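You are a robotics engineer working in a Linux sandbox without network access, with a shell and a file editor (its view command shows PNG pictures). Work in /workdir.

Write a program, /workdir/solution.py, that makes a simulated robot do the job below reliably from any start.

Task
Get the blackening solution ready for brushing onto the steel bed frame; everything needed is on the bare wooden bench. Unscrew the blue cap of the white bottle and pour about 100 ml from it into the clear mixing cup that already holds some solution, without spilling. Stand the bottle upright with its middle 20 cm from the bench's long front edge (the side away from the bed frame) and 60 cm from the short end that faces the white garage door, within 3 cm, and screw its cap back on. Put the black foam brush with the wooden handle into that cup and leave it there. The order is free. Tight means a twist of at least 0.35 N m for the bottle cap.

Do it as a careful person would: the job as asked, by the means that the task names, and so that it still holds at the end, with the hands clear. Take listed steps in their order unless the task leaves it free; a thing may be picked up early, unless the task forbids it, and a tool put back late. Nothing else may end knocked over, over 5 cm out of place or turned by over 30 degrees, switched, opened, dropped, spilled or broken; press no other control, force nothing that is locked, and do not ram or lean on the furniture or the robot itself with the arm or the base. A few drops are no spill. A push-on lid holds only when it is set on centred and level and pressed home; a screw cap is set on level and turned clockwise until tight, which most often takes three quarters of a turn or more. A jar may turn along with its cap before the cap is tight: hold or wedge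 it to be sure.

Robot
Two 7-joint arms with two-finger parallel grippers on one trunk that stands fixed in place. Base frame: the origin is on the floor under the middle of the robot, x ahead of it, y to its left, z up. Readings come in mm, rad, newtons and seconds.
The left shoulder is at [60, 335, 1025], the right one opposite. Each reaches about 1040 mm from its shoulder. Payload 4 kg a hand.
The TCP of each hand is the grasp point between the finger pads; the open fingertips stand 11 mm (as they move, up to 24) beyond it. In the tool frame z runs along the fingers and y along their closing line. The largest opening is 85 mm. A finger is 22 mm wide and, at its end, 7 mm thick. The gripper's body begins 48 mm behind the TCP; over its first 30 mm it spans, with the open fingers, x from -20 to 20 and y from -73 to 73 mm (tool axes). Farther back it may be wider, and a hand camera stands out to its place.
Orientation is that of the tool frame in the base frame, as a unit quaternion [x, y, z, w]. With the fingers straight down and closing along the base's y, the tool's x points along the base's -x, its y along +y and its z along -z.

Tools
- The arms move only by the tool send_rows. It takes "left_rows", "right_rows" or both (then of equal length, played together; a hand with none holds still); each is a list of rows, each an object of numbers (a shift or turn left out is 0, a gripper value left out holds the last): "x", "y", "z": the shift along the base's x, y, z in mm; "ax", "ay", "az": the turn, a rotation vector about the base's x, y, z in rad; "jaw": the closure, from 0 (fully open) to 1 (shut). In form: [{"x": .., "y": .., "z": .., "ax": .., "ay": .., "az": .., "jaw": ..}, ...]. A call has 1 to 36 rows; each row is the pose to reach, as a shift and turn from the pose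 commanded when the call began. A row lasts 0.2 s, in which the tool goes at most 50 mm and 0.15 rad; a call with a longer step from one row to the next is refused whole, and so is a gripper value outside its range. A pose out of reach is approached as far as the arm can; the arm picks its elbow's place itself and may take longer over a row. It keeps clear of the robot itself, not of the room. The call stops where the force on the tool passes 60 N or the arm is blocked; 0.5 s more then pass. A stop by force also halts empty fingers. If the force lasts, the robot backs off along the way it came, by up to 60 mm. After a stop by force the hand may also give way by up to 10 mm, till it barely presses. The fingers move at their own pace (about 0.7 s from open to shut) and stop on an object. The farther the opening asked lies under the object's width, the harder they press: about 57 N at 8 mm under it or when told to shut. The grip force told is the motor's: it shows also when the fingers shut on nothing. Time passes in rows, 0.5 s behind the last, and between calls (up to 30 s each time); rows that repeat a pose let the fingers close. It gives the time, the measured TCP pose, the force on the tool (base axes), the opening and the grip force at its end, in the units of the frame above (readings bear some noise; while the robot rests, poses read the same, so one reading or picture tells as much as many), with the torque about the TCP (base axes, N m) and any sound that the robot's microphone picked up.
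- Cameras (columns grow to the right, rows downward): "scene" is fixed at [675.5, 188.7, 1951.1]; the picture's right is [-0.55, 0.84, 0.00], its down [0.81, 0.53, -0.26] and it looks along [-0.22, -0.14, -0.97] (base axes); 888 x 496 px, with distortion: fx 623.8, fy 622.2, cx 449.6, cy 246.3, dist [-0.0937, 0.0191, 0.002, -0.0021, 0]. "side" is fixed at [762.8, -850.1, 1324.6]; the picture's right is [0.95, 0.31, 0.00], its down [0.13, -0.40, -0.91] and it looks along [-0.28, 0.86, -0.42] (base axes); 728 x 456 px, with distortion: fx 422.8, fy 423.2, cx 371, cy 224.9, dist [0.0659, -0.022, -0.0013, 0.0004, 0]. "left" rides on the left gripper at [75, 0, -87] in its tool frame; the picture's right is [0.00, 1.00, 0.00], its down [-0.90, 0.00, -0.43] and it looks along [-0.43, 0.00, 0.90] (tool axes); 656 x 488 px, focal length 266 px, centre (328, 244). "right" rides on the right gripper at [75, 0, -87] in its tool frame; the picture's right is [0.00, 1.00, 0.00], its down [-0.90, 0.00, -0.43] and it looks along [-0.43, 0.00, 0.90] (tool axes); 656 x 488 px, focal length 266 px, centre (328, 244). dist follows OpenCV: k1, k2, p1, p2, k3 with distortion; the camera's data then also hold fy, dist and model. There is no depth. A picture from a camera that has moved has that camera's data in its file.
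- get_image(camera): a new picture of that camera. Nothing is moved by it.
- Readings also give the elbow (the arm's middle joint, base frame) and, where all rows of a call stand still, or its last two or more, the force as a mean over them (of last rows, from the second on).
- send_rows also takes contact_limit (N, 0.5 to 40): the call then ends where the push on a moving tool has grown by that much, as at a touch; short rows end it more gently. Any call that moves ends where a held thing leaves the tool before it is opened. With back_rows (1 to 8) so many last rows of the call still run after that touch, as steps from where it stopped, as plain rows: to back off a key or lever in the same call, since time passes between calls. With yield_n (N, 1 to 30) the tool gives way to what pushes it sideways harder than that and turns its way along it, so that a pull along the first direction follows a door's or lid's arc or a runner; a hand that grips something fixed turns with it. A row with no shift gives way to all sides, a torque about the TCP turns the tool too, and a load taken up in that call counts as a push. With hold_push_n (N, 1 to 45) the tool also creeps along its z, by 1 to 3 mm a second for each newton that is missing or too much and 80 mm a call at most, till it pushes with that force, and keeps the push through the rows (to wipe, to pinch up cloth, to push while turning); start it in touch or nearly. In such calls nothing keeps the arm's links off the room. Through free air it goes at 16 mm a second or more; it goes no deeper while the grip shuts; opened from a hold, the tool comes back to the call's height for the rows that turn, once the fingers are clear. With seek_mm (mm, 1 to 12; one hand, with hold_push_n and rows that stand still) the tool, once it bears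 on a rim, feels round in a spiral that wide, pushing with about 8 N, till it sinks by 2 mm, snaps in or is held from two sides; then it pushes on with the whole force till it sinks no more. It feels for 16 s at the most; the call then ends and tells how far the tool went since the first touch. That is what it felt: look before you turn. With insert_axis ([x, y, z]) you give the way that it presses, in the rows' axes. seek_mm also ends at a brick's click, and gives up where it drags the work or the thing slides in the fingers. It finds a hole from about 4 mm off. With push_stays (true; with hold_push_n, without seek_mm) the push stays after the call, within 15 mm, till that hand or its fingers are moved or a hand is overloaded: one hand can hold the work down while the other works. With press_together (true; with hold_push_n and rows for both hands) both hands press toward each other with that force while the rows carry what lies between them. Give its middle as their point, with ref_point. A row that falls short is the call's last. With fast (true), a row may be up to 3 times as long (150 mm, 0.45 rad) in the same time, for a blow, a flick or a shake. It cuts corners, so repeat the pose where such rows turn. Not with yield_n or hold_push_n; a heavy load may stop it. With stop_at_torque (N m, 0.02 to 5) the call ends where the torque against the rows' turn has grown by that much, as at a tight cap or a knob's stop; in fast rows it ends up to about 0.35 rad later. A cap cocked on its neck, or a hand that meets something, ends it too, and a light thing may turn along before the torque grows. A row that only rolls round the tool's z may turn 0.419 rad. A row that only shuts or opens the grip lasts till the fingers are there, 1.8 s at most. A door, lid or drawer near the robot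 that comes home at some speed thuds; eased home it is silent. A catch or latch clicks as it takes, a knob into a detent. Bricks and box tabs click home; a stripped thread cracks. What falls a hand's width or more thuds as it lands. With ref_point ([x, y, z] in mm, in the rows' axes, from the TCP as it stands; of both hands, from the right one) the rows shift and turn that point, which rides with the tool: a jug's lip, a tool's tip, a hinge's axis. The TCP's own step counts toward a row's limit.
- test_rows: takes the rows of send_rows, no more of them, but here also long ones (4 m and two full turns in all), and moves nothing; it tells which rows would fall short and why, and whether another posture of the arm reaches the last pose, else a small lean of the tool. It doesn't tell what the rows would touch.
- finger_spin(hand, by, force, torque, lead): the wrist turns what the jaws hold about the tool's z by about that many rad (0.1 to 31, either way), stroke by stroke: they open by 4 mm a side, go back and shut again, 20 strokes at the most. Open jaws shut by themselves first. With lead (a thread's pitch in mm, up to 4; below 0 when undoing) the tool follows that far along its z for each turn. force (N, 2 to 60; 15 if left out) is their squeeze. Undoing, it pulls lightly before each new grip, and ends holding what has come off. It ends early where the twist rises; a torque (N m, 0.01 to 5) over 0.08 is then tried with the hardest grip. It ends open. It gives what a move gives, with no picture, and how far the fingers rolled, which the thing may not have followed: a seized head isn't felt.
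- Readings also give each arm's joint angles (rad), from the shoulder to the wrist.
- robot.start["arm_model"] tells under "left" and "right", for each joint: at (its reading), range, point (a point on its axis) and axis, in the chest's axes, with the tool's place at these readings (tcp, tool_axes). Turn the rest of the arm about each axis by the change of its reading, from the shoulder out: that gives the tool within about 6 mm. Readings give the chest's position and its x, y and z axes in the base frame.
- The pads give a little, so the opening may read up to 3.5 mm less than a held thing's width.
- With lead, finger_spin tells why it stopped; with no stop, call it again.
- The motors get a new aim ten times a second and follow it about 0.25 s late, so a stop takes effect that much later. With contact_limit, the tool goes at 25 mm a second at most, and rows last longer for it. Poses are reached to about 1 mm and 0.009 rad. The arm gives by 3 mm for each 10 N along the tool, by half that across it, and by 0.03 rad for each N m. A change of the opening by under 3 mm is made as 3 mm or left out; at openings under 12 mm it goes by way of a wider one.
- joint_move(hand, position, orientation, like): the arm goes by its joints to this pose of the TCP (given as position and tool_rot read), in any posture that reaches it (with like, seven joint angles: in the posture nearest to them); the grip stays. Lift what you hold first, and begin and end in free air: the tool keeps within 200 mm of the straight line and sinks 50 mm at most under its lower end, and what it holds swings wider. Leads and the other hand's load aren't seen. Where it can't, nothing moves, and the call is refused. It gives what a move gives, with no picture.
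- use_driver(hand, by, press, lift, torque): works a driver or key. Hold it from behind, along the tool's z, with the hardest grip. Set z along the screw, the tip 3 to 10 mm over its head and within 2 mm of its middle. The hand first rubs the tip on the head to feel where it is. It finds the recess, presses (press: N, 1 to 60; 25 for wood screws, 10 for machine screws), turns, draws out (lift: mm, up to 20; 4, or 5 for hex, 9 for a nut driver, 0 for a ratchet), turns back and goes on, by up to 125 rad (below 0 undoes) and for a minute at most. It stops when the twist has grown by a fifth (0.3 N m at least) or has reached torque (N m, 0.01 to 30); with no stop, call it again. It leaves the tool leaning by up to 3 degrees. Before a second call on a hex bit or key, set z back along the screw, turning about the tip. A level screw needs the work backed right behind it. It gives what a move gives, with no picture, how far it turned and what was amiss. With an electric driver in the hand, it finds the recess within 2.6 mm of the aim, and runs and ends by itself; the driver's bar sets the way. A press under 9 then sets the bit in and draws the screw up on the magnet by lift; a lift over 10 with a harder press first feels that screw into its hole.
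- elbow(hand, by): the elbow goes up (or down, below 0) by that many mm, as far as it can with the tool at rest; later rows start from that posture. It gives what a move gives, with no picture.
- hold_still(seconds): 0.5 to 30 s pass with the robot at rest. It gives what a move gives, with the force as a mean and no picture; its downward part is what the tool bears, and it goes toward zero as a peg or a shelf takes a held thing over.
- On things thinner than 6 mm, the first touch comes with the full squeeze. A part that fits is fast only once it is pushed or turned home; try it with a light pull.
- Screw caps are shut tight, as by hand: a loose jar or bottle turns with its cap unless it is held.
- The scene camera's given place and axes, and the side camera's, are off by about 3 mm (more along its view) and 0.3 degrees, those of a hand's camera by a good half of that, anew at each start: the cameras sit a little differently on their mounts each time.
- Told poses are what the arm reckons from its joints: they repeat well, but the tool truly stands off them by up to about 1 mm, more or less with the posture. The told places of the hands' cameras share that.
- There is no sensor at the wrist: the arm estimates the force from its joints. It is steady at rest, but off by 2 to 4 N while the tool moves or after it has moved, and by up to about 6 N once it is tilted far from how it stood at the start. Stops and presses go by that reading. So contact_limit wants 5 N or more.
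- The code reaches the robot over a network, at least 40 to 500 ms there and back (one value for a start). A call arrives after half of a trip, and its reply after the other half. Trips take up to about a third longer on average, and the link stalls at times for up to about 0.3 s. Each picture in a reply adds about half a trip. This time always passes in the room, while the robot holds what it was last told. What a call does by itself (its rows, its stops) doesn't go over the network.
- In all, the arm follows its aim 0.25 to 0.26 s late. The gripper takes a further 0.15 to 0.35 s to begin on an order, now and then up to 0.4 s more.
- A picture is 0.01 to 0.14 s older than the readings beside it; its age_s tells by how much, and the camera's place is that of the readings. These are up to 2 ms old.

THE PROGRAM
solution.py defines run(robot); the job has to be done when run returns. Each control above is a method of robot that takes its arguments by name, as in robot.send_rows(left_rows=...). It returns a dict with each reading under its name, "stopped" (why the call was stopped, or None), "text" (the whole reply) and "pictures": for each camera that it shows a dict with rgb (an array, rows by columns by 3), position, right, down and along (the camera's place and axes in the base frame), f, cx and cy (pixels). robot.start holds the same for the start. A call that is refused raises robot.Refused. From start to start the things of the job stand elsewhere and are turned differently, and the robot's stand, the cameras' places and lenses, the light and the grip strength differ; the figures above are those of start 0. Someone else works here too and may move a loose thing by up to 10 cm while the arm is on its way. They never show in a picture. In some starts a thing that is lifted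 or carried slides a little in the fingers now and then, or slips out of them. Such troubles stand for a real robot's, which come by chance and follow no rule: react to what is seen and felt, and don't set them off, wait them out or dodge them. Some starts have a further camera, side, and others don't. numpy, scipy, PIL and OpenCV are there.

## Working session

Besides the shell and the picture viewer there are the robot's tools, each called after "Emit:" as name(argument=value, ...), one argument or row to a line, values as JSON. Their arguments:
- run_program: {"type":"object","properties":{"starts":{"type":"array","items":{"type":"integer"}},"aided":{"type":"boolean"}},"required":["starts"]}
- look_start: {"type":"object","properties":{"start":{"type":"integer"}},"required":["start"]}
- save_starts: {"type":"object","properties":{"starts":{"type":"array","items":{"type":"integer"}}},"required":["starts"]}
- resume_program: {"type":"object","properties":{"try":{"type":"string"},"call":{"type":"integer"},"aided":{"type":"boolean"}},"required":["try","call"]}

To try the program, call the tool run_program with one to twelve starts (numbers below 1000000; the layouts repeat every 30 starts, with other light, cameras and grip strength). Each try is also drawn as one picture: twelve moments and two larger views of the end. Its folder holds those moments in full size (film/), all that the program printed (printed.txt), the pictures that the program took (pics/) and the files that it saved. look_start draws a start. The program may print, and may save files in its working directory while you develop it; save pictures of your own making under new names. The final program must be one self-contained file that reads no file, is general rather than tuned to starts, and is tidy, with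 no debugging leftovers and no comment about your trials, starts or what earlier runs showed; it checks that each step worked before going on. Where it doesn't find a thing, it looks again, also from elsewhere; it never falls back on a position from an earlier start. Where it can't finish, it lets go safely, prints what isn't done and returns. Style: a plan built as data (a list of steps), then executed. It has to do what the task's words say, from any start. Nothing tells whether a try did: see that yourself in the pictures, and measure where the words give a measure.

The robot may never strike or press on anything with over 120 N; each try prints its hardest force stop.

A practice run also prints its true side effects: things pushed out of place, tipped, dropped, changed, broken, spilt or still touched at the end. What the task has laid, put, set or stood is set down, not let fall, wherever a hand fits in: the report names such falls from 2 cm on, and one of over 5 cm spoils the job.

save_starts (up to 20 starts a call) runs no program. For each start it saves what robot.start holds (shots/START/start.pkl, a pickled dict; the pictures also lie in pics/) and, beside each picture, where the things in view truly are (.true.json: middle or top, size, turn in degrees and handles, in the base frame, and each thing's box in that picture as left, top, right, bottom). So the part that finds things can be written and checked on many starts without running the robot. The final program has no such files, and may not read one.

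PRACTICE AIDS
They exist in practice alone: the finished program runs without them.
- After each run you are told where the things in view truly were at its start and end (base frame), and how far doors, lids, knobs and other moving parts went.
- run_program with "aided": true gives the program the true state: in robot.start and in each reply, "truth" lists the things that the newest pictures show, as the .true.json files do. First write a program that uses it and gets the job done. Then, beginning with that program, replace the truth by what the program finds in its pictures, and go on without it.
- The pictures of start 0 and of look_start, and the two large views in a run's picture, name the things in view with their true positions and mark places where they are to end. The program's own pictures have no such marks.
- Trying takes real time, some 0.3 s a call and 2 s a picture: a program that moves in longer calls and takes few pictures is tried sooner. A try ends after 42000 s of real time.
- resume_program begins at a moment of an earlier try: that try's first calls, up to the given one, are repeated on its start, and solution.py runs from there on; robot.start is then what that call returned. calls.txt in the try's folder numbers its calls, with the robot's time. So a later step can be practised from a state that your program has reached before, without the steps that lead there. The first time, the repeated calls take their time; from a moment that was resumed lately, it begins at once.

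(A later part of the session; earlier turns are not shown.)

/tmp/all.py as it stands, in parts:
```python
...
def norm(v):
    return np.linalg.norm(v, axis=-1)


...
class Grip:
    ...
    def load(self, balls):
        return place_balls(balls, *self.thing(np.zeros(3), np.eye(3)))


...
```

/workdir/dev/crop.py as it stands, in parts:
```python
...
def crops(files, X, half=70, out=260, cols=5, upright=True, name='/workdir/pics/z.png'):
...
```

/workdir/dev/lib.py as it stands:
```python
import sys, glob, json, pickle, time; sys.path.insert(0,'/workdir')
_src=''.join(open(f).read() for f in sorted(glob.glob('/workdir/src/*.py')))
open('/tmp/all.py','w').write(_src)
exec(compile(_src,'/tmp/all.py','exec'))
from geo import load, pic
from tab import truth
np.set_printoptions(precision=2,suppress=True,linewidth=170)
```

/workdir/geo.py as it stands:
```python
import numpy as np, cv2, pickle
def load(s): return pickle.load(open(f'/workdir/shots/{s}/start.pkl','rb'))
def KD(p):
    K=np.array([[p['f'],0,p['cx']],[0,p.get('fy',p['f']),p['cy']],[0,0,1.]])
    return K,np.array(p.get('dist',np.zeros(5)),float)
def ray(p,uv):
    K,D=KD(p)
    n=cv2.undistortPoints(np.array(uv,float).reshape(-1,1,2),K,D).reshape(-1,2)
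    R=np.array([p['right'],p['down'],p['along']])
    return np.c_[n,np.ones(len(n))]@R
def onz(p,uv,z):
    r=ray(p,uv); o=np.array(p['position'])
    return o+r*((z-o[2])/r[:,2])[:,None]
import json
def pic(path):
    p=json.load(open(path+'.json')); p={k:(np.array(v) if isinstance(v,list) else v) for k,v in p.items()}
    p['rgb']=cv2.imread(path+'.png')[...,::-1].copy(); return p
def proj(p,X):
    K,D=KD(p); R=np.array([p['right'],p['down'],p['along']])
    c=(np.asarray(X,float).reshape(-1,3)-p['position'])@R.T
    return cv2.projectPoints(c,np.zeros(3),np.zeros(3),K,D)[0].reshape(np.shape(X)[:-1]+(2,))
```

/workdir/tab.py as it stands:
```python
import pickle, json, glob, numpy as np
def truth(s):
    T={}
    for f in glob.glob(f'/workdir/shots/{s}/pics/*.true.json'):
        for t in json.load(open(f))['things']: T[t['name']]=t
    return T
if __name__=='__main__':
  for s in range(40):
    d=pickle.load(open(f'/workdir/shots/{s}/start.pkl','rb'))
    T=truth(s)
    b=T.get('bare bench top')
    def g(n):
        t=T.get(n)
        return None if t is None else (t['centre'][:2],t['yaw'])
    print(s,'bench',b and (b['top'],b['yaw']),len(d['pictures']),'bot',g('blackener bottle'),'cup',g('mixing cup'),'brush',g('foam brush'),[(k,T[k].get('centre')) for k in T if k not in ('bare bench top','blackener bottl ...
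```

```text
    t 604 brush close [ 719.35 -260.4     4.32] 0.65
    t 607 brush close [ 728.09 -233.27    4.28] 0.08
    right travel [ 364.93 -544.91 1154.9 ] cost 0.54 110.0 0.0 1 [-0.61  0.14 -0.    1.36  0.    1.64 -2.  ]
    t 614 brush far [ 718.58 -272.49    4.32] 0.87
    brush direct 0.30 right [-70.01   0.    20.19] [-0.22  0.   -0.97] [ 0.97  0.   -0.22]
    right travel [ 736.72 -228.58  925.62] cost 0.43 0.0 110.0 1 [ 0.06  0.96 -0.    0.38 -0.21  1.7  -2.06]
    t 622 brush close [ 719.27 -259.52    4.32] 0.62
    t 625 brush close [ 723.17 -244.86    4.27] 0.07
    right travel [ 364.93 -544.91 1154.9 ] cost 0.53 110.0 0.0 1 [-0.61  0.14 -0.    1.36  0.    1.64 -2.  ]
    t 631 brush far [ 718.71 -272.49    4.32] 0.87
    brush direct 0.30 right [-70.01   0.    20.19] [-0.22  0.   -0.97] [ 0.97  0.   -0.22]
    right travel [ 736.76 -228.55  925.62] cost 0.43 0.0 110.0 1 [ 0.06  0.96 -0.    0.38 -0.21  1.7  -2.05]
    t 640 brush close [ 719.34 -260.27    4.32] 0.65
    t 643 brush close [ 727.05 -247.21    4.37] 0.08
    right travel [ 364.93 -544.91 1154.9 ] cost 0.55 110.0 0.0 1 [-0.61  0.14 -0.    1.36  0.    1.64 -2.  ]
    t 649 brush far [ 718.58 -272.49    4.32] 0.87
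    brush direct 0.30 right [-70.01   0.    20.19] [-0.22  0.   -0.97] [ 0.97  0.   -0.22]
    right travel [ 736.72 -228.58  925.62] cost 0.43 0.0 110.0 1 [ 0.06  0.96 -0.    0.38 -0.21  1.7  -2.06]
    t 658 brush close [ 719.13 -260.13    4.32] 0.65
    t 661 brush close [ 732.38 -234.94    4.36] 0.08
    right travel [ 364.93 -544.91 1154.9 ] cost 0.54 110.0 0.0 1 [-0.61  0.14 -0.    1.36  0.    1.64 -2.  ]
    t 668 brush far [ 718.58 -272.37    4.32] 0.87
Trying to put the brush into the cup: the brush could not be picked up.
Not done: pour 100 ml into the cup.
Not done: put the brush into the cup.
    t 668 END poured 0

start 4: the program ran to its end; ended at 559 s after 282 calls; force stops 0; side effects: none; picture: runs/007_start4/film.png
truly, at the start (base frame, mm): blackener bottle middle [691.0, 119.0, 884.0], turned 88.0 degrees; mixing cup middle [696.0, 340.0, 862.0], turned -150.0 degrees; bare bench top top [955.0, -115.0, 800.0], turned -90.0 degrees; foam brush middle [727.0, -449.0, 808.0], turned -133.0 degrees; bottle cap middle [691.0, 119.0, 963.0], turned 88.0 degrees
truly, at the end (base frame, mm): blackener bottle middle [759.0, -58.0, 884.0], turned 57.0 degrees; mixing cup middle [696.0, 340.0, 862.0], turned -150.0 degrees; bare bench top top [955.0, -115.0, 800.0], turned -90.0 degrees; foam brush middle [727.0, -449.0, 808.0], turned -133.0 degrees
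truly, parts that move: degreaser spray trigger turns from 0 (shut) to 20 (open) degrees: -0 at the start, -0 to -0 on the way, -0 at the end
3 -0.2   1.38  1.04]
    t 496 brush close [ 731.99 -447.85    3.94] 0.58
    t 498 brush close [ 738.95 -440.07    3.94] 0.26
    right travel [ 364.93 -545.11 1155.  ] cost 0.43 50.0 0.0 1 [-0.61  0.14 -0.    1.36 -0.    1.64  1.03]
    t 504 brush far [ 729.77 -457.38    3.94] 0.86
Trying to put the brush into the cup: the brush could not be picked up.
    t 504 ===== put the brush into the cup
    t 504 brush far [ 729.89 -457.38    3.94] 0.86
    t 504 cup far [697.4  332.61] 0.66
    t 504 bottle far [761.89 -65.46] 0.76
    brush direct 0.20 right [-70.01   0.    20.19] [-0.22  0.   -0.97] [-0.97 -0.    0.22]
    right travel [ 762.95 -423.25  925.62] cost 0.32 0.0 0.0 1 [-0.22  1.01 -0.    0.63 -0.2   1.38  1.04]
    t 512 brush close [ 730.51 -449.91    3.94] 0.86
    t 515 brush close [ 737.74 -443.1     3.93] 0.28
    right travel [ 364.93 -545.11 1155.  ] cost 0.43 50.0 0.0 1 [-0.61  0.14 -0.    1.36 -0.    1.64  1.03]
    t 520 brush far [ 729.77 -457.38    3.94] 0.86
    brush direct 0.20 right [-70.01   0.    20.19] [-0.22  0.   -0.97] [-0.97 -0.    0.22]
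    right travel [ 762.83 -423.25  925.62] cost 0.32 0.0 0.0 1 [-0.22  1.01 -0.    0.63 -0.2   1.38  1.04]
    t 526 brush close [ 732.3  -448.28    3.94] 0.75
    t 528 brush close [ 738.74 -441.4     3.94] 0.27
    right travel [ 364.93 -545.11 1155.  ] cost 0.43 50.0 0.0 1 [-0.61  0.14 -0.    1.36 -0.    1.64  1.03]
    t 534 brush far [ 729.77 -457.38    3.94] 0.86
    brush direct 0.20 right [-70.01   0.    20.19] [-0.22  0.   -0.97] [-0.97 -0.    0.22]
    right travel [ 762.83 -423.25  925.62] cost 0.32 0.0 0.0 1 [-0.22  1.01 -0.    0.63 -0.2   1.38  1.04]
    t 539 brush close [ 732.44 -448.36    3.94] 0.39
    right travel [ 364.93 -545.11 1155.  ] cost 0.32 0.0 0.0 1 [-0.61  0.14 -0.    1.36 -0.    1.64  1.03]
    t 543 brush far [ 729.77 -457.38    3.94] 0.86
    brush direct 0.20 right [-70.01   0.    20.19] [-0.22  0.   -0.97] [-0.97 -0.    0.22]
    right travel [ 762.83 -423.25  925.62] cost 0.32 0.0 0.0 1 [-0.22  1.01 -0.    0.63 -0.2   1.38  1.04]
    t 548 brush close [ 729.35 -451.48    3.94] 0.68
    t 551 brush close [ 823.52 -516.47    4.78] 0.38
    right travel [ 364.93 -545.11 1155.  ] cost 0.43 50.0 0.0 1 [-0.61  0.14 -0.    1.36 -0.    1.64  1.03]
    t 557 brush far [ 729.89 -457.38    3.94] 0.86
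Trying to put the brush into the cup: the brush could not be picked up.
Not done: pour 100 ml into the cup.
Not done: put the brush into the cup.
    t 557 END poured 0

start 5: the program ran to its end; ended at 500 s after 257 calls; force stops 0; side effects: none; picture: runs/007_start5/film.png
truly, at the start (base frame, mm): blackener bottle middle [641.0, 5.0, 884.0], turned -160.0 degrees; mixing cup middle [762.0, 239.0, 862.0], turned -39.0 degrees; bare bench top top [955.0, -115.0, 800.0], turned -90.0 degrees; foam brush middle [671.0, -344.0, 808.0], turned 69.0 degrees; bottle cap middle [641.0, 5.0, 963.0], turned -160.0 degrees
truly, at the end (base frame, mm): blackener bottle middle [756.0, -57.0, 884.0], turned -106.0 degrees; mixing cup middle [762.0, 239.0, 862.0], turned -39.0 degrees; foam brush middle [671.0, -344.0, 808.0], turned 69.0 degrees
truly, parts that move: degreaser spray trigger turns from 0 (shut) to 20 (open) degrees: -0 at the start, -0 to -0 on the way, -0 at the end
travel [ 364.93 -545.01 1154.9 ] cost 0.21 0.0 0.0 1 [-0.61  0.14 -0.    1.36 -0.    1.64  1.35]
    t 447 brush far [ 668.54 -351.29    1.2 ] 0.85
    brush direct 0.00 right [-72.     0.    18.35] [ 0.  0. -1.] [1. 0. 0.]
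    right travel [ 642.74 -418.51  926.35] cost 0.21 0.0 0.0 1 [-0.15  0.76 -0.    1.12 -0.    1.27  1.35]
    t 452 brush close [ 671.01 -343.78    1.21] 0.39
    right travel [ 364.93 -545.01 1154.9 ] cost 0.21 0.0 0.0 1 [-0.61  0.14 -0.    1.36 -0.    1.64  1.35]
    t 456 brush far [ 668.52 -351.05    1.2 ] 0.85
Trying to put the brush into the cup: the brush could not be picked up.
    t 456 ===== put the brush into the cup
    t 456 brush far [ 668.47 -351.37    1.2 ] 0.85
    t 456 cup far [762.39 231.59] 0.73
    t 456 bottle far [755.8  -64.17] 0.76
    brush direct 0.00 right [-72.     0.    18.35] [ 0.  0. -1.] [1. 0. 0.]
    right travel [ 642.55 -418.54  926.35] cost 0.21 0.0 0.0 1 [-0.15  0.76 -0.    1.12 -0.    1.27  1.35]
    t 465 brush close [ 670.73 -343.78    1.2 ] 0.39
    right travel [ 364.93 -545.01 1154.9 ] cost 0.21 0.0 0.0 1 [-0.61  0.14 -0.    1.36 -0.    1.64  1.35]
    t 469 brush far [ 668.52 -351.05    1.2 ] 0.85
    brush direct 0.00 right [-72.     0.    18.35] [ 0.  0. -1.] [1. 0. 0.]
    right travel [ 642.72 -418.27  926.35] cost 0.21 0.0 0.0 1 [-0.15  0.76 -0.    1.12 -0.    1.27  1.35]
    t 474 brush close [ 671.04 -343.57    1.21] 0.39
    right travel [ 364.93 -545.01 1154.9 ] cost 0.21 0.0 0.0 1 [-0.61  0.14 -0.    1.36 -0.    1.64  1.35]
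    t 479 brush far [ 668.54 -351.17    1.2 ] 0.85
    brush direct 0.00 right [-72.     0.    18.35] [ 0.  0. -1.] [1. 0. 0.]
    right travel [ 642.74 -418.39  926.35] cost 0.21 0.0 0.0 1 [-0.15  0.76 -0.    1.12 -0.    1.27  1.35]
    t 484 brush close [ 671.26 -343.69    1.21] 0.39
    right travel [ 364.93 -545.01 1154.9 ] cost 0.21 0.0 0.0 1 [-0.61  0.14 -0.    1.36 -0.    1.64  1.35]
    t 488 brush far [ 668.47 -351.37    1.2 ] 0.85
    brush direct 0.00 right [-72.     0.    18.35] [ 0.  0. -1.] [1. 0. 0.]
    right travel [ 642.55 -418.54  926.35] cost 0.21 0.0 0.0 1 [-0.15  0.76 -0.    1.12 -0.    1.27  1.35]
    t 494 brush close [ 671.19 -343.66    1.21] 0.39
    right travel [ 364.93 -545.01 1154.9 ] cost 0.21 0.0 0.0 1 [-0.61  0.14 -0.    1.36 -0.    1.64  1.35]
    t 498 brush far [ 668.66 -351.17    1.2 ] 0.85
Trying to put the brush into the cup: the brush could not be picked up.
Not done: put the brush into the cup.
    t 498 END poured 100

start 6: the program ran to its end; ended at 577 s after 290 calls; force stops 0; side effects: none; picture: runs/007_start6/film.png
truly, at the start (base frame, mm): blackener bottle middle [638.0, 238.0, 884.0], turned 80.0 degrees; mixing cup middle [630.0, 407.0, 862.0], turned 125.0 degrees; bare bench top top [905.0, -115.0, 800.0], turned -90.0 degrees; foam brush middle [556.0, -417.0, 808.0], turned 98.0 degrees; bottle cap middle [638.0, 238.0, 963.0], turned 80.0 degrees
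truly, at the end (base frame, mm): blackener bottle middle [709.0, -55.0, 884.0], turned 1.0 degrees; mixing cup middle [630.0, 407.0, 862.0], turned 125.0 degrees; bare bench top top [905.0, -115.0, 800.0], turned -90.0 degrees; foam brush middle [556.0, -417.0, 808.0], turned 98.0 degrees
truly, parts that move: degreaser spray trigger turns from 0 (shut) to 20 (open) degrees: -0 at the start, -0 to -0 on the way, -0 at the end
   1.36 -0.    1.15  2.  ]
    t 513 brush close [ 556.94 -418.02    1.72] 0.66
    t 516 brush close [ 526.14 -403.11    3.36] 0.25
    right travel [ 364.93 -545.11 1154.8 ] cost 0.23 50.0 0.0 1 [-0.61  0.14 -0.    1.36 -0.    1.64  2.01]
    t 522 brush far [ 561.74 -415.39    1.7 ] 0.83
Trying to put the brush into the cup: the brush could not be picked up.
    t 522 ===== put the brush into the cup
    t 522 brush far [ 561.74 -415.22    1.7 ] 0.83
    t 522 cup far [637.38 407.87] 0.76
    t 522 bottle far [714.07 -53.18] 0.77
    brush direct 0.00 right [-72.     0.    18.35] [ 0.  0. -1.] [1. 0. 0.]
    right travel [ 571.13 -486.6   926.35] cost 0.17 0.0 0.0 1 [-0.3   0.63 -0.    1.36 -0.    1.15  2.  ]
    t 529 brush close [ 556.75 -418.35    1.71] 0.64
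    t 532 brush close [ 525.86 -404.08    3.37] 0.23
    right travel [ 364.93 -545.11 1154.8 ] cost 0.23 50.0 0.0 1 [-0.61  0.14 -0.    1.36 -0.    1.64  2.01]
    t 536 brush far [ 561.74 -415.39    1.7 ] 0.83
    brush direct 0.00 right [-72.     0.    18.35] [ 0.  0. -1.] [1. 0. 0.]
    right travel [ 571.13 -486.78  926.35] cost 0.17 0.0 0.0 1 [-0.3   0.63 -0.    1.36 -0.    1.15  2.  ]
    t 541 brush close [ 556.44 -418.52    1.7 ] 0.61
    t 544 brush close [ 531.42 -400.12    3.3 ] 0.29
    right travel [ 364.93 -545.11 1154.8 ] cost 0.23 50.0 0.0 1 [-0.61  0.14 -0.    1.36 -0.    1.64  2.01]
    t 549 brush far [ 561.74 -415.28    1.7 ] 0.83
    brush direct 0.00 right [-72.     0.    18.35] [ 0.  0. -1.] [1. 0. 0.]
    right travel [ 571.07 -486.67  926.35] cost 0.17 0.0 0.0 1 [-0.3   0.63 -0.    1.36 -0.    1.15  2.  ]
    t 554 brush close [ 556.78 -419.66    1.71] 0.57
    t 558 brush close [ 528.26 -400.93    3.31] 0.30
    right travel [ 364.93 -545.11 1154.8 ] cost 0.23 50.0 0.0 1 [-0.61  0.14 -0.    1.36 -0.    1.64  2.01]
    t 563 brush far [ 561.74 -415.28    1.7 ] 0.83
    brush direct 0.00 right [-72.     0.    18.35] [ 0.  0. -1.] [1. 0. 0.]
    right travel [ 571.07 -486.67  926.35] cost 0.17 0.0 0.0 1 [-0.3   0.63 -0.    1.36 -0.    1.15  2.  ]
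    t 567 brush close [ 556.5  -418.22    1.7 ] 0.62
    t 570 brush close [ 526.1  -404.16    3.38] 0.24
    right travel [ 364.93 -545.11 1154.8 ] cost 0.23 50.0 0.0 1 [-0.61  0.14 -0.    1.36 -0.    1.64  1.98]
    t 575 brush far [ 561.74 -415.39    1.7 ] 0.83
Trying to put the brush into the cup: the brush could not be picked up.
Not done: pour 100 ml into the cup.
Not done: put the brush into the cup.
    t 575 END poured 0

start 7: the program ran to its end; ended at 475 s after 261 calls; force stops 0; side effects: none; picture: runs/007_start7/film.png
truly, at the start (base frame, mm): blackener bottle middle [585.0, -82.0, 884.0], turned 21.0 degrees; mixing cup middle [554.0, 115.0, 862.0], turned -10.0 degrees; bare bench top top [905.0, -115.0, 800.0], turned -90.0 degrees; foam brush middle [692.0, -272.0, 808.0], turned -133.0 degrees; bottle cap middle [585.0, -82.0, 963.0], turned 21.0 degrees
truly, at the end (base frame, mm): blackener bottle middle [706.0, -45.0, 884.0], turned 36.0 degrees; mixing cup middle [554.0, 115.0, 862.0], turned -10.0 degrees; foam brush middle [692.0, -272.0, 808.0], turned -133.0 degrees
 t 415 brush close [ 696.86 -271.53    3.95] 0.91
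    t 417 brush close [ 705.68 -263.26    3.93] 0.26
    right travel [ 364.83 -545.01 1154.7 ] cost 0.41 110.0 0.0 1 [-0.61  0.14 -0.    1.36 -0.    1.64  0.79]
    t 423 brush far [ 692.41 -263.57    3.95] 0.90
Trying to put the brush into the cup: the brush could not be picked up.
    t 423 ===== put the brush into the cup
    t 423 brush far [ 692.41 -263.57    3.95] 0.90
    t 423 cup far [555.38 121.93] 0.81
    t 423 bottle far [706.07 -38.5 ] 0.79
    brush direct 0.20 right [-70.01   0.    20.19] [-0.22  0.   -0.97] [-0.97 -0.    0.22]
    right travel [ 725.19 -229.17  925.62] cost 0.31 0.0 0.0 1 [ 0.08  0.84 -0.    0.97 -0.16  1.16  0.78]
    t 429 brush close [ 696.78 -271.75    3.95] 0.92
    t 431 brush close [ 705.6  -262.81    3.93] 0.26
    right travel [ 364.83 -545.01 1154.7 ] cost 0.42 110.0 0.0 1 [-0.61  0.14 -0.    1.36 -0.    1.64  0.79]
    t 437 brush far [ 692.41 -263.57    3.95] 0.90
    brush direct 0.20 right [-70.01   0.    20.19] [-0.22  0.   -0.97] [-0.97 -0.    0.22]
    right travel [ 725.19 -229.17  925.62] cost 0.31 0.0 0.0 1 [ 0.08  0.84 -0.    0.97 -0.16  1.16  0.78]
    t 442 brush close [ 696.65 -271.86    3.95] 0.92
    t 444 brush close [ 705.65 -262.18    3.96] 0.25
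    right travel [ 364.83 -545.01 1154.7 ] cost 0.42 110.0 0.0 1 [-0.61  0.14 -0.    1.36 -0.    1.64  0.79]
    t 450 brush far [ 692.41 -263.57    3.95] 0.90
    brush direct 0.20 right [-70.01   0.    20.19] [-0.22  0.   -0.97] [-0.97 -0.    0.22]
    right travel [ 725.19 -229.17  925.62] cost 0.31 0.0 0.0 1 [ 0.08  0.84 -0.    0.97 -0.16  1.16  0.78]
    t 454 brush close [ 696.11 -272.71    3.95] 0.92
    t 457 brush close [ 704.33 -264.95    3.94] 0.29
    right travel [ 364.83 -545.01 1154.7 ] cost 0.41 110.0 0.0 1 [-0.61  0.14 -0.    1.36 -0.    1.64  0.79]
    t 461 brush far [ 692.41 -263.57    3.95] 0.90
    brush direct 0.20 right [-70.01   0.    20.19] [-0.22  0.   -0.97] [-0.97 -0.    0.22]
    right travel [ 725.19 -229.17  925.62] cost 0.31 0.0 0.0 1 [ 0.08  0.84 -0.    0.97 -0.16  1.16  0.78]
    t 467 brush close [ 695.88 -272.81    3.95] 0.92
    t 469 brush close [ 703.74 -265.48    3.94] 0.30
    right travel [ 364.83 -545.01 1154.7 ] cost 0.41 110.0 0.0 1 [-0.61  0.14 -0.    1.36 -0.    1.64  0.79]
    t 474 brush far [ 692.41 -263.57    3.95] 0.90
Trying to put the brush into the cup: the brush could not be picked up.
Not done: put the brush into the cup.
    t 474 END poured 77

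start 8: the program ran to its end; ended at 681 s after 350 calls; force stops 0; side effects: none; picture: runs/007_start8/film.png
truly, at the start (base frame, mm): blackener bottle middle [759.0, 84.0, 884.0], turned 29.0 degrees; mixing cup middle [631.0, 342.0, 862.0], turned 82.0 degrees; bare bench top top [955.0, -115.0, 800.0], turned -90.0 degrees; foam brush middle [797.0, -263.0, 808.0], turned -116.0 degrees; bottle cap middle [759.0, 84.0, 963.0], turned 29.0 degrees
truly, at the end (base frame, mm): blackener bottle middle [756.0, -54.0, 884.0], turned -24.0 degrees; mixing cup middle [631.0, 342.0, 862.0], turned 82.0 degrees; bare bench top top [955.0, -115.0, 800.0], turned -90.0 degrees; foam brush middle [679.0, -318.0, 808.0], turned -117.0 degrees
75.33 -313.64    4.23] 0.92
    brush direct 0.00 right [-72.     0.    18.35] [ 0.  0. -1.] [1. 0. 0.]
    right travel [ 708.97 -249.99  926.35] cost 0.28 0.0 0.0 1 [ 0.12  0.95 -0.    0.74  0.    1.46 -2.18]
    t 629 brush close [ 680.67 -318.8     4.23] 0.41
    right travel [ 364.93 -544.91 1154.8 ] cost 0.28 0.0 0.0 1 [-0.61  0.14 -0.    1.36  0.    1.64 -2.18]
    t 633 brush far [ 675.33 -313.63    4.23] 0.92
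Trying to put the brush into the cup: the brush could not be picked up.
    t 633 ===== put the brush into the cup
    t 633 brush far [ 675.45 -313.49    4.23] 0.92
    t 633 cup far [628.88 345.92] 0.70
    brush direct 0.00 right [-72.     0.    18.35] [ 0.  0. -1.] [1. 0. 0.]
    right travel [ 708.98 -249.78  926.35] cost 0.28 0.0 0.0 1 [ 0.12  0.95 -0.    0.74  0.    1.46 -2.18]
    t 640 brush close [ 680.54 -318.61    4.23] 0.41
    right travel [ 364.93 -544.91 1154.8 ] cost 0.28 0.0 0.0 1 [-0.61  0.14 -0.    1.36  0.    1.64 -2.18]
    t 645 brush far [ 675.33 -313.64    4.23] 0.92
    brush direct 0.00 right [-72.     0.    18.35] [ 0.  0. -1.] [1. 0. 0.]
    right travel [ 708.97 -249.99  926.35] cost 0.28 0.0 0.0 1 [ 0.12  0.95 -0.    0.74  0.    1.46 -2.18]
    t 650 brush close [ 680.9  -318.8     4.23] 0.41
    right travel [ 364.93 -544.91 1154.8 ] cost 0.28 0.0 0.0 1 [-0.61  0.14 -0.    1.36  0.    1.64 -2.18]
    t 654 brush far [ 675.33 -313.75    4.23] 0.92
    brush direct 0.00 right [-72.     0.    18.35] [ 0.  0. -1.] [1. 0. 0.]
    right travel [ 708.97 -250.1   926.35] cost 0.28 0.0 0.0 1 [ 0.12  0.95 -0.    0.74  0.    1.46 -2.18]
    t 660 brush close [ 680.94 -318.82    4.23] 0.41
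    right travel [ 364.93 -544.91 1154.8 ] cost 0.28 0.0 0.0 1 [-0.61  0.14 -0.    1.36  0.    1.64 -2.18]
    t 664 brush far [ 675.33 -313.64    4.23] 0.92
    brush direct 0.00 right [-72.     0.    18.35] [ 0.  0. -1.] [1. 0. 0.]
    right travel [ 708.97 -249.99  926.35] cost 0.28 0.0 0.0 1 [ 0.12  0.95 -0.    0.74  0.    1.46 -2.18]
    t 670 brush close [ 683.29 -313.64    4.23] 0.59
    t 673 brush close [ 688.25 -306.13    4.23] 0.14
    right travel [ 364.93 -544.91 1154.8 ] cost 0.35 50.0 0.0 1 [-0.61  0.14 -0.    1.36  0.    1.64 -2.18]
    t 679 brush far [ 675.33 -313.64    4.23] 0.92
Trying to put the brush into the cup: the brush could not be picked up.
Not done: pour 100 ml into the cup.
Not done: screw the cap back on.
Not done: stand the bottle in its place.
Not done: put the brush into the cup.
    t 679 END poured 0

start 9: the program ran to its end; ended at 348 s after 164 calls; force stops 0; side effects: none; picture: runs/007_start9/film.png
truly, at the start (base frame, mm): blackener bottle middle [568.0, -116.0, 884.0], turned 117.0 degrees; mixing cup middle [641.0, 52.0, 862.0], turned 28.0 degrees; bare bench top top [905.0, -165.0, 800.0], turned -90.0 degrees; foam brush middle [631.0, -527.0, 808.0], turned 171.0 degrees; bottle cap middle [568.0, -116.0, 963.0], turned 117.0 degrees
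truly, at the end (base frame, mm): blackener bottle middle [707.0, -101.0, 884.0], turned 148.0 degrees; mixing cup middle [641.0, 52.0, 862.0], turned 28.0 degrees; bare bench top top [905.0, -165.0, 800.0], turned -90.0 degrees; foam brush middle [658.0, 46.0, 890.0], turned 163.0 degrees
one
    spin {'by': 14.0, 'torque': 0.55, 'lead': 3.0} [ 600.3 -156.5  979.3] 49.3 [ 0.34  0.65  0.07  1.15 -0.05  1.32  0.53] fingers rolled: 9.233 | strokes: 5 | stopped: the twist at the wrist rose to the torque asked for
    cap seen at [ -0.53   1.57 158.15] 0.87
    right travel [ 364.83 -545.01 1154.7 ] cost 0.33 50.0 0.0 1 [-0.61  0.14 -0.    1.36 -0.    1.64  0.51]
    t 251 ===== stand the bottle in its place
    t 251 cup far [639.42  50.71] 0.78
    t 251 brush far [ 632.15 -531.75    3.  ] 0.92
    t 265 bottle close [ 704.83 -100.96] 0.71
    left travel [ 364.97  544.99 1154.7 ] cost 0.95 180.0 0.0 1 [-0.61  0.14  0.    1.36 -0.    1.64  0.86]
    t 277 ===== put the brush into the cup
    t 277 brush far [ 632.05 -531.77    3.  ] 0.92
    t 277 cup far [639.42  50.71] 0.79
    t 277 bottle far [ 705.25 -101.76] 0.80
    brush direct 0.17 right [-72.     0.    18.35] [ 0.  0. -1.] [-1. -0. -0.]
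    right travel [ 703.31 -542.09  926.35] cost 0.42 0.0 50.0 1 [-0.32  1.07 -0.    0.32  0.    1.76  0.17]
    t 285 brush close [ 633.66 -529.49    2.99] 0.90
    t 287 brush close [ 644.13 -530.17    3.01] 0.70
    right travel [ 364.83 -545.01 1154.7 ] cost 0.45 110.0 0.0 1 [-0.61  0.14 -0.    1.36 -0.    1.64  0.16]
    t 293 brush far [ 632.06 -531.77    3.  ] 0.92
    brush direct 0.17 right [-72.     0.    18.35] [ 0.  0. -1.] [-1. -0. -0.]
    right travel [ 703.32 -542.09  926.35] cost 0.42 0.0 50.0 1 [-0.32  1.07 -0.    0.32  0.    1.76  0.17]
    t 299 brush close [ 632.68 -529.33    2.99] 0.90
    t 302 brush close [ 636.39 -530.22    2.98] 0.79
    brush width 10.1 [ 707.4 -541.8  827. ]
    dip 0.0 2.722713633111154 0.0
    right travel [ 622.44   57.74 1111.5 ] cost 1.28 110.0 110.0 2 [ 1.07  0.76 -0.    1.16 -1.54 -1.5   1.22]
    joint_move refused [ 0.38  0.57  0.11  0.39 -0.4   1.06  0.68] [ 0.73  0.66  0.07  0.78 -0.98 -0.22  0.95]
    posture off [ 0.83  0.67  0.34  0.8  -0.85 -0.16  0.65] [ 0.73  0.66  0.07  0.78 -0.98 -0.22  0.95]
    t 326 cup close [657.57  35.52] 0.01
    t 326 cup far [639.91  50.25] 0.78
    right stopped: stopped in row 12 (right hand): the force on the tool changed by as much as was asked; the commanded pose now lies on the row's line, as far along as the tool got [623.   57.9 969.3] [-2.1  0.   1.4]
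    dipped True [623.   57.9 969.3] 10.1
    right travel [ 364.83 -545.01 1154.7 ] cost 0.69 0.0 0.0 1 [-0.61  0.14 -0.    1.36 -0.    1.64  0.82]
Not done: pour 100 ml into the cup.
    t 348 END poured 0

start 10: the program ran to its end; ended at 499 s after 221 calls; force stops 0; side effects: none; picture: runs/007_start10/film.png
truly, at the start (base frame, mm): blackener bottle middle [696.0, -2.0, 884.0], turned 18.0 degrees; mixing cup middle [651.0, 238.0, 862.0], turned 132.0 degrees; bare bench top top [905.0, -115.0, 800.0], turned -90.0 degrees; foam brush middle [668.0, -248.0, 808.0], turned 170.0 degrees; bottle cap middle [696.0, -2.0, 963.0], turned 18.0 degrees
truly, at the end (base frame, mm): blackener bottle middle [713.0, -52.0, 884.0], turned -19.0 degrees; mixing cup middle [651.0, 238.0, 862.0], turned 132.0 degrees; bare bench top top [905.0, -115.0, 800.0], turned -90.0 degrees; foam brush middle [668.0, -248.0, 808.0], turned 170.0 degrees
truly, parts that move: degreaser spray trigger turns from 0 (shut) to 20 (open) degrees: -0 at the start, -0 to -0 on the way, -0 at the end
.36 -0.    1.64  2.39]
    t 443 brush far [ 668.84 -249.53    2.96] 0.88
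    brush direct 0.34 right [-70.01   0.    20.19] [-0.22  0.   -0.97] [ 0.97  0.   -0.22]
    right travel [ 715.6  -257.99  925.62] cost 0.28 0.0 0.0 1 [ 0.14  0.78 -0.    1.11  0.08  1.04  2.79]
    t 449 brush close [ 671.89 -246.73    2.96] 0.39
    right travel [ 364.93 -545.21 1154.6 ] cost 0.28 0.0 0.0 1 [-0.61  0.14 -0.    1.36 -0.    1.64  2.39]
    t 453 brush far [ 669.38 -249.92    2.97] 0.88
Trying to put the brush into the cup: the brush could not be picked up.
    t 453 ===== put the brush into the cup
    t 453 brush far [ 669.33 -249.92    2.97] 0.87
    t 453 cup far [654.97 238.56] 0.69
    t 453 bottle far [714.64 -53.19] 0.76
    brush direct 0.37 right [-70.01   0.    20.19] [-0.22  0.   -0.97] [ 0.97  0.   -0.22]
    right travel [ 716.18 -257.85  925.62] cost 0.28 0.0 0.0 1 [ 0.14  0.78 -0.    1.11  0.08  1.04  2.8 ]
    t 463 brush close [ 671.85 -246.41    2.97] 0.39
    right travel [ 364.93 -545.21 1154.6 ] cost 0.27 0.0 0.0 1 [-0.61  0.14 -0.    1.36 -0.    1.64  2.39]
    t 467 brush far [ 669.44 -249.86    2.97] 0.88
    brush direct 0.37 right [-70.01   0.    20.19] [-0.22  0.   -0.97] [ 0.97  0.   -0.22]
    right travel [ 716.29 -257.81  925.62] cost 0.28 0.0 0.0 1 [ 0.14  0.78 -0.    1.11  0.08  1.04  2.8 ]
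    t 474 brush close [ 671.78 -246.35    2.97] 0.39
    right travel [ 364.93 -545.21 1154.6 ] cost 0.28 0.0 0.0 1 [-0.61  0.14 -0.    1.36 -0.    1.64  2.39]
    t 478 brush far [ 669.36 -249.92    2.97] 0.88
    brush direct 0.37 right [-70.01   0.    20.19] [-0.22  0.   -0.97] [ 0.97  0.   -0.22]
    right travel [ 716.19 -257.93  925.62] cost 0.28 0.0 0.0 1 [ 0.14  0.78 -0.    1.11  0.08  1.04  2.8 ]
    t 484 brush close [ 671.88 -246.41    2.97] 0.39
    right travel [ 364.93 -545.21 1154.6 ] cost 0.27 0.0 0.0 1 [-0.61  0.14 -0.    1.36 -0.    1.64  2.39]
    t 487 brush far [ 669.36 -249.92    2.97] 0.88
    brush direct 0.37 right [-70.01   0.    20.19] [-0.22  0.   -0.97] [ 0.97  0.   -0.22]
    right travel [ 716.19 -257.91  925.62] cost 0.28 0.0 0.0 1 [ 0.14  0.78 -0.    1.11  0.08  1.04  2.8 ]
    t 493 brush close [ 671.98 -246.6     2.97] 0.39
    right travel [ 364.93 -545.21 1154.6 ] cost 0.28 0.0 0.0 1 [-0.61  0.14 -0.    1.36 -0.    1.64  2.39]
    t 497 brush far [ 669.42 -249.98    2.97] 0.88
Trying to put the brush into the cup: the brush could not be picked up.
Not done: put the brush into the cup.
    t 497 END poured 97

start 11: the program ran to its end; ended at 375 s after 158 calls; force stops 0; side effects: none; picture: runs/007_start11/film.png
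truly, at the start (base frame, mm): blackener bottle middle [502.0, 19.0, 884.0], turned 0.0 degrees; mixing cup middle [621.0, 499.0, 862.0], turned -131.0 degrees; bare bench top top [855.0, -65.0, 800.0], turned -90.0 degrees; foam brush middle [602.0, -373.0, 808.0], turned 72.0 degrees; bottle cap middle [502.0, 19.0, 963.0], turned 0.0 degrees; levelling foot middle [802.0, -70.0, 1017.0], turned -90.0 degrees
truly, at the end (base frame, mm): blackener bottle middle [660.0, -2.0, 884.0], turned 78.0 degrees; mixing cup middle [621.0, 499.0, 862.0], turned -131.0 degrees; bare bench top top [855.0, -65.0, 800.0], turned -90.0 degrees; foam brush middle [606.0, 478.0, 904.0], turned 58.0 degrees
truly, parts that move: degreaser spray trigger turns from 0 (shut) to 20 (open) degrees: -0 at the start, -0 to -0 on the way, -0 at the end
 191 brush far [ 605.41 -372.19    1.27] 0.88
    work spot [551.82 -51.72  -0.    -0.09]
    right travel [ 551.69  -52.4  1062.  ] cost 0.47 0.0 50.0 1 [ 0.51  0.66 -0.    0.71 -0.    1.77  2.59]
    top [552.82 -52.41] 0.72 [551.69 -52.4 ]
    top [551.32 -52.25] 0.73 [552.82 -52.41]
    seek [553.6 -52.  984.6] [0.2 3.  0.5] stopped in row 3 (right hand): it sank and bears again, or is held from two sides; the commanded pose is now the measured one the first touch: [1.4, -0.8, -8.3] | chest position: [0.1, -0.0, 1025.0] | chest axes: [[1.0, 0.0, 0.0], [0.0, 1.0, 0.0], [0.0, 0.0, 1.0]] | stopped in row 3 (right hand): it sank and bears again, or is held from two sides; the commanded pose is now the measured one
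    spin {'by': 14.0, 'torque': 0.55, 'lead': 3.0} [554.3 -52.3 980.3] 48.5 [ 0.55  0.68  0.07  1.1  -0.05  1.38  0.53] fingers rolled: 9.006 | strokes: 5 | stopped: the twist at the wrist rose to the torque asked for
    cap seen at [  1.96   0.22 157.57] 0.87
    right travel [ 365.1 -545.  1155. ] cost 0.34 0.0 0.0 1 [-0.61  0.14 -0.    1.36 -0.    1.64  0.51]
    t 292 ===== stand the bottle in its place
    t 292 cup far [621.81 502.96] 0.72
    t 292 brush far [ 605.51 -372.06    1.27] 0.88
    t 304 bottle close [660.97  -1.89] 0.71
    left travel [ 365.1  545.  1155. ] cost 0.78 180.0 0.0 1 [-0.61  0.14  0.    1.36 -0.    1.64  0.09]
    t 317 ===== put the brush into the cup
    t 317 brush far [ 605.51 -372.3     1.27] 0.88
    t 317 cup far [621.81 502.96] 0.72
    t 317 bottle far [661.68   1.77] 0.80
    brush direct 0.00 right [-72.     0.    18.35] [ 0.  0. -1.] [-1. -0. -0.]
    right travel [ 583.88 -440.97  926.35] cost 0.32 0.0 0.0 1 [-0.21  0.63 -0.    1.36 -0.    1.15 -1.67]
    t 327 brush close [ 600.25 -375.47    1.26] 0.89
    t 329 brush close [ 601.6  -372.57    1.26] 0.86
    brush width 10.1 [ 580.  -440.9  826.4]
    dip 0.0 3.9793506945470716 0.0
    right travel [ 604.82  486.56 1111.5 ] cost 1.13 260.0 110.0 1 [ 1.05  1.04 -0.    0.58 -1.33 -0.22  1.32]
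    joint_move refused [ 0.43  0.79  0.02  0.73 -0.66  0.75 -0.18] [ 1.05  1.04 -0.    0.58 -1.33 -0.22  1.32]
    posture off [ 1.23  1.07  0.72  0.61 -0.81  0.01  0.18] [ 1.05  1.04 -0.    0.58 -1.33 -0.22  1.32]
    t 353 cup close [637.94 532.76] 0.00
    t 353 cup far [622.88 502.3 ] 0.72
    dipped False [604.1 486.3 963.2] 10.1
    right travel [ 365.1 -545.  1155. ] cost 0.85 110.0 0.0 1 [-0.61  0.14 -0.    1.36 -0.    1.64  0.16]
    t 375 END poured 104
```

```bash
cd /workdir; for s in 0 1 2 3 4 5 6 7 8 9 10 11; do echo "== $s"; sed '/put the brush/,$d' runs/007_start$s/printed.txt | grep "Trying\|MOVED\|level [0-9.]* clear [0-9.]*$\|refused\|stopped:.*hand\|cap seen" | cut -c1-130 | sed 's/  */ /g' | tr '\n' ';' ; echo; done
```

```text
== 0
 cap seen at [ 1.17 1.33 158.64] 0.82; joint_move refused [-0.46 0.49 -0.06 0.94 0.03 1.71 2.37] [ 0.55 1.02 -0. 0.44 -0.69 1.28 1.38]; level 25.38 clear 0.53; left stopped: stopped in row 10 (left hand): the force on the tool changed by as much as was asked; the commanded pose now lie; cap seen at [ 2.51 0.48 158.64] 0.79;
== 1
 cap seen at [ -0.59 1.17 158.64] 0.83; level 22.20 clear 0.57; cap seen at [ 1. -0.39 158.52] 0.83;
== 2
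 cap seen at [ 2.02 -0.92 155.83] 0.76; level 20.24 clear 0.61; cap seen at [ 0.23 -0.38 155.98] 0.85;
== 3
 cap seen at [ 0.45 -1.18 156.11] 0.85; joint_move refused [-0.38 0.78 -0.02 0.64 0.02 1.72 2.39] [ 0.76 0.88 -0. 0.4 0.01 1.14 0.32];Trying to pour 100 ml into the cup: the cup is not where it was.;Trying to pour 100 ml into the cup: the cup is not where it was.;Trying to pour 100 ml into the cup: the cup is not where it was.;Trying to pour 100 ml into the cup: the cup is not where it was.; cap seen at [ 1.34 0.03 156.74] 0.81;
== 4
 cap seen at [ 1.21 -0.41 156.9 ] 0.81; joint_move refused [-0.45 0.85 -0.05 0.5 0.04 1.78 2.38] [ 0.74 0.88 -0. 0.41 0.01 1.14 0.32];Trying to pour 100 ml into the cup: the cup is not where it was.;Trying to pour 100 ml into the cup: the cup is not where it was.;Trying to pour 100 ml into the cup: the cup is not where it was.;Trying to pour 100 ml into the cup: the cup is not where it was.; cap seen at [ 0.75 -0.66 157.1 ] 0.75;
== 5
 cap seen at [ 0.7 -2.74 154.88] 0.77;Trying to pour 100 ml into the cup: the cup is not where it was.;Trying to pour 100 ml into the cup: the cup is not where it was.; level 23.49 clear 0.60; cap seen at [ 3.33 1.05 155.69] 0.74;
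== 6
 cap seen at [ 1.94 -0.94 155.5 ] 0.83;Trying to pour 100 ml into the cup: the cup is not where it was.;Trying to pour 100 ml into the cup: the cup is not where it was.;Trying to pour 100 ml into the cup: the cup is not where it was.;Trying to pour 100 ml into the cup: the cup is not where it was.; cap seen at [ 1.3 -2.5 155.71] 0.81;
== 7
 cap seen at [ -1.33 -1.58 156.07] 0.85; level 20.13 clear 0.58; left stopped: stopped in row 9 (left hand): the force on the tool changed by as much as was asked; the commanded pose now lies; cap seen at [ -0.83 -1.74 156.52] 0.87;
== 8
 cap seen at [ 1.64 1.16 155.41] 0.75;Trying to pour 100 ml into the cup: the cup is not where it was.;Trying to pour 100 ml into the cup: the cup is not where it was.;Trying to pour 100 ml into the cup: the cup is not where it was.;Trying to pour 100 ml into the cup: the cup is not where it was.; left stopped: stopped in row 9 (left hand): the force on the tool changed by as much as was asked; the commanded pose now lies; cap seen at [ 7.55 -3.19 165.72] 0.23;Trying to screw the cap back on: the cap has not gone home.;Trying to screw the cap back on: the top is not to be seen under the hand.;Trying to screw the cap back on: the top is not to be seen under the hand.;Trying to screw the cap back on: the top is not to be seen under the hand.; left stopped: stopped in row 9 (left hand): the force on the tool changed by as much as was asked; the commanded pose now lies;Trying to stand the bottle in its place: the bottle does not stand in its place.;Trying to stand the bottle in its place: the bottle is nowhere to be seen.;Trying to stand the bottle in its place: the bottle is nowhere to be seen.;Trying to stand the bottle in its place: the bottle is nowhere to be seen.;
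== 9
 cap seen at [ 5.79 0.68 156.07] 0.76;Trying to pour 100 ml into the cup: the cup is not where it was.;Trying to pour 100 ml into the cup: the cup is not where it was.;Trying to pour 100 ml into the cup: the cup is not where it was.;Trying to pour 100 ml into the cup: the cup is not where it was.; cap seen at [ -0.53 1.57 158.15] 0.87;
== 10
 cap seen at [ 4.12 -1.1 157.1 ] 0.81; level 22.18 clear 0.60; cap seen at [ 1.81 -2.21 157.26] 0.80;
== 11
 cap seen at [ 0.58 -1.42 157.47] 0.86; level 22.53 clear 0.51; cap seen at [ 1.96 0.22 157.57] 0.87;
```

```bash
cd /workdir && for s in 3 5 9; do grep "cup close" runs/007_start$s/printed.txt | head -3; done; for s in 0 1 2 5 7 10 11; do echo "== $s"; grep "cup close" runs/007_start$s/printed.txt | sed -n 1p;  grep " tilt " runs/007_start$s/printed.txt | awk '{printf "%s/%s/%s/%s/%s  ", $4,$6,$10,$12,$14}'; echo; done; grep -n "screw the cap back" -A22 runs/007_start8/printed.txt | head -24 | cut -c1-210
```

```text
    t 147 cup close [683.24 357.28] 0.33
    t 171 cup close [682.98 358.05] 0.31
    t 197 cup close [682.92 356.77] 0.31
    t 137 cup close [762.14 240.49] 0.35
    t 155 cup close [762.27 240.32] 0.34
    t 174 cup close [762.27 240.45] 0.36
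    t 114 cup close [639.24  50.4 ] 0.28
    t 129 cup close [639.53  52.52] 0.28
    t 144 cup close [639.72  50.36] 0.26
== 0
    t 123 cup close [561.3  337.74] 0.70
56.0/509/0.56/-6.2/0.71  63.5/483/0.56/-5.9/0.71  68.6/453/0.57/-6.7/0.72  72.0/425/0.56/-5.6/0.72  74.2/400/0.55/-4.9/0.73  76.2/370/0.55/-5.1/0.72  78.0/344/0.56/-6.0/0.72  79.8/314/0.56/-5.3/0.71  81.4/287/0.56/-5.4/0.72  83.2/257/0.56/-5.5/0.71  84.9/229/0.54/7.0/0.69  86.6/201/0.48/8.6/0.72  86.6/201/0.48/29.7/0.71  90.9/132/0.46/86.5/0.71  91.6/121/0.43/107.1/0.68  0.4/541/0.42/104.8/0.71  
== 1
    t 131 cup close [606.75 357.32] 0.64
55.9/510/0.57/1.4/0.63  63.8/481/0.58/1.7/0.63  68.2/456/0.58/2.1/0.63  71.6/428/0.59/1.6/0.64  74.5/396/0.58/1.6/0.65  76.2/371/0.58/1.9/0.64  77.9/344/0.58/1.4/0.61  79.7/315/0.59/2.4/0.62  81.5/286/0.58/1.3/0.59  83.0/260/0.52/3.8/0.61  84.9/230/0.47/4.2/0.59  86.9/196/0.38/18.7/0.60  86.9/196/0.41/46.6/0.61  90.1/145/0.47/73.0/0.57  91.5/123/0.40/96.8/0.58  0.5/541/0.49/104.6/0.64  
== 2
    t 122 cup close [597.79 118.8 ] 0.55
56.1/509/0.59/2.8/0.50  63.6/482/0.60/1.6/0.52  68.6/454/0.60/1.6/0.54  72.0/425/0.61/1.6/0.56  74.7/393/0.62/1.1/0.56  76.2/370/0.62/1.3/0.56  78.0/344/0.62/0.7/0.54  79.7/315/0.61/0.8/0.54  81.4/288/0.63/0.1/0.56  83.5/253/0.55/17.2/0.56  83.5/253/0.59/21.1/0.55  88.1/177/0.50/67.6/0.58  90.1/144/0.49/100.3/0.59  0.4/541/0.56/86.2/0.51  
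== 5
    t 137 cup close [762.14 240.49] 0.35
55.9/510/0.62/-1.5/0.33  63.9/481/0.62/-1.7/0.34  68.8/452/0.62/-1.9/0.35  71.9/425/0.62/-1.4/0.33  74.4/397/0.62/-1.3/0.33  76.2/370/0.63/-1.6/0.33  78.0/343/0.62/-1.6/0.34  79.8/314/0.62/-1.5/0.32  81.4/287/0.62/-1.3/0.31  83.3/256/0.62/-1.1/0.40  84.9/230/0.63/-1.4/0.44  86.5/202/0.62/-1.5/0.43  88.5/169/0.57/8.1/0.40  88.4/172/0.56/15.3/0.41  94.1/86/0.51/91.8/0.41  94.6/80/0.49/109.1/0.40  0.3/541/0.55/100.1/0.30  
== 7
    t 108 cup close [556.67 114.23] 0.67
56.0/509/0.56/2.9/0.64  63.9/481/0.56/2.9/0.66  68.4/455/0.57/2.2/0.67  71.8/426/0.57/1.5/0.67  74.3/398/0.58/1.6/0.68  76.2/371/0.58/1.9/0.67  77.9/344/0.58/0.3/0.67  79.7/315/0.58/0.7/0.66  81.6/284/0.59/0.4/0.69  83.2/257/0.59/0.3/0.69  84.7/232/0.50/29.8/0.69  84.7/232/0.49/34.5/0.69  89.1/160/0.51/79.4/0.69  90.2/143/0.49/103.6/0.69  0.3/541/0.50/77.2/0.61  
== 10
    t 138 cup close [652.24 239.01] 0.48
55.9/510/0.60/0.8/0.44  63.9/481/0.59/0.7/0.50  68.4/455/0.60/0.8/0.52  71.8/426/0.60/0.4/0.52  74.4/397/0.61/-0.4/0.53  76.2/371/0.62/-0.1/0.52  77.9/344/0.62/-0.9/0.52  80.0/310/0.61/-0.9/0.54  81.4/287/0.55/6.3/0.58  83.3/256/0.51/8.8/0.60  83.3/257/0.49/25.1/0.58  87.6/184/0.46/85.9/0.61  88.5/169/0.45/113.1/0.61  0.3/541/0.50/97.1/0.50  
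== 11
    t 138 cup close [617.1 500.2] 0.50
55.9/510/0.51/-1.8/0.51  63.7/482/0.51/-1.5/0.51  68.6/453/0.51/-1.5/0.51  72.0/425/0.51/-1.4/0.50  74.2/399/0.50/-1.7/0.49  76.2/371/0.50/-1.1/0.50  78.0/343/0.51/-1.8/0.48  80.1/309/0.51/-1.4/0.48  81.4/287/0.51/-1.3/0.46  83.0/261/0.51/-1.5/0.47  84.9/228/0.46/10.1/0.42  84.9/228/0.42/20.5/0.42  89.6/153/0.42/80.6/0.41  91.2/127/0.39/118.2/0.42  0.1/541/0.45/103.8/0.51  
55:    t 211 ===== screw the cap back on
56-    work cost here inf [664.63 406.49 147.6   -0.53]
57-    t 211 cup far [629.13 345.68] 0.71
58-    t 211 brush far [ 793.04 -259.23    4.24] 0.88
59-    work spot [ 627.71 -190.22   -0.     -0.87]
60-    left stopped: stopped in row 9 (left hand): the force on the tool changed by as much as was asked; the commanded pose now lies on the row's line, as far along as the tool got [ 625.1 -186.5  893.2] [-2.2
61-    right travel [ 628.63 -190.   1062.  ] cost 0.48 0.0 50.0 1 [ 0.24  0.74 -0.    0.56 -0.    1.85  2.59]
62-    top [ 630.25 -191.35] 0.90 [ 628.63 -190.  ]
63-    top [ 630.32 -191.24] 0.90 [ 630.25 -191.35]
64-    seek [ 628.8 -192.4  970.9] [ 3.2 -2.9  7.7] None w: [331.9, -283.0, 1342.0] | right joints allow a turn about the tool's z of: [6.109, -0.698] | the right tool went since the first touch: [-0.6, -0.2, -
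65-    spin {'by': 14.0, 'torque': 0.55, 'lead': 3.0} [ 661.9 -224.   966.6] 0.0 [ 0.53  0.91  0.97  0.93 -0.7   1.59 -2.71] fingers rolled: 5.411 | strokes: 2 | stopped: the grip shut on nothing
66-    cap seen at [  7.55  -3.19 165.72] 0.23
67:Trying to screw the cap back on: the cap has not gone home.
68:    t 299 ===== screw the cap back on
69-    work cost here 0.08 [ 628.42 -189.79    1.18   -0.87]
70-    right travel [ 628.42 -189.79 1062.  ] cost 0.41 0.0 50.0 1 [ 0.24  0.74 -0.    0.56 -0.    1.84  0.53]
71-    top [ 632.17 -178.66] 0.17 [ 628.42 -189.79]
72:Trying to screw the cap back on: the top is not to be seen under the hand.
73:    t 315 ===== screw the cap back on
74-    work cost here 0.08 [ 628.45 -190.16    1.09   -0.88]
75-    right travel [ 628.45 -190.16 1062.  ] cost 0.13 50.0 50.0 1 [ 0.24  0.74 -0.    0.56 -0.    1.84  0.53]
76-    top [ 633.14 -178.8 ] 0.17 [ 628.45 -190.16]
77:Trying to screw the cap back on: the top is not to be seen under the hand.
78:    t 321 ===== screw the cap back on
```

```bash
cd /workdir && cat > dev/watchpics.py <<'E'
# right-camera pictures taken from a watch pose, per run
from lib import *
def watch_files(run,cup):
    out=[]
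    for f in sorted(glob.glob(f'/workdir/runs/{run}/pics/*_right.json')):
        p=json.load(open(f)); o=np.array(p['position']); d=norm(o[:2]-cup)
        if 60<d<220 and 230<o[2]-800<400 and np.dot(p['along'],(np.r_[cup,860]-o)/norm(np.r_[cup,860]-o))>0.7: out.append(f[:-5])
    return out
if __name__=='__main__':
    from crop import crops
    out=[]
    for s in range(12):
        c=np.array(truth(s)['mixing cup']['centre'][:2]); fs=watch_files(f'007_start{s}',c)
        crops(fs[:1],(*c,880),half=95,out=320,cols=1,name='/tmp/c.png'); out.append(cv2.imread('/tmp/c.png'))
    cv2.imwrite('/workdir/pics/z.png',np.vstack([np.hstack(out[i:i+4]) for i in range(0,12,4)]))
E
cd dev && python3 watchpics.py
```

```text
(no output)
```

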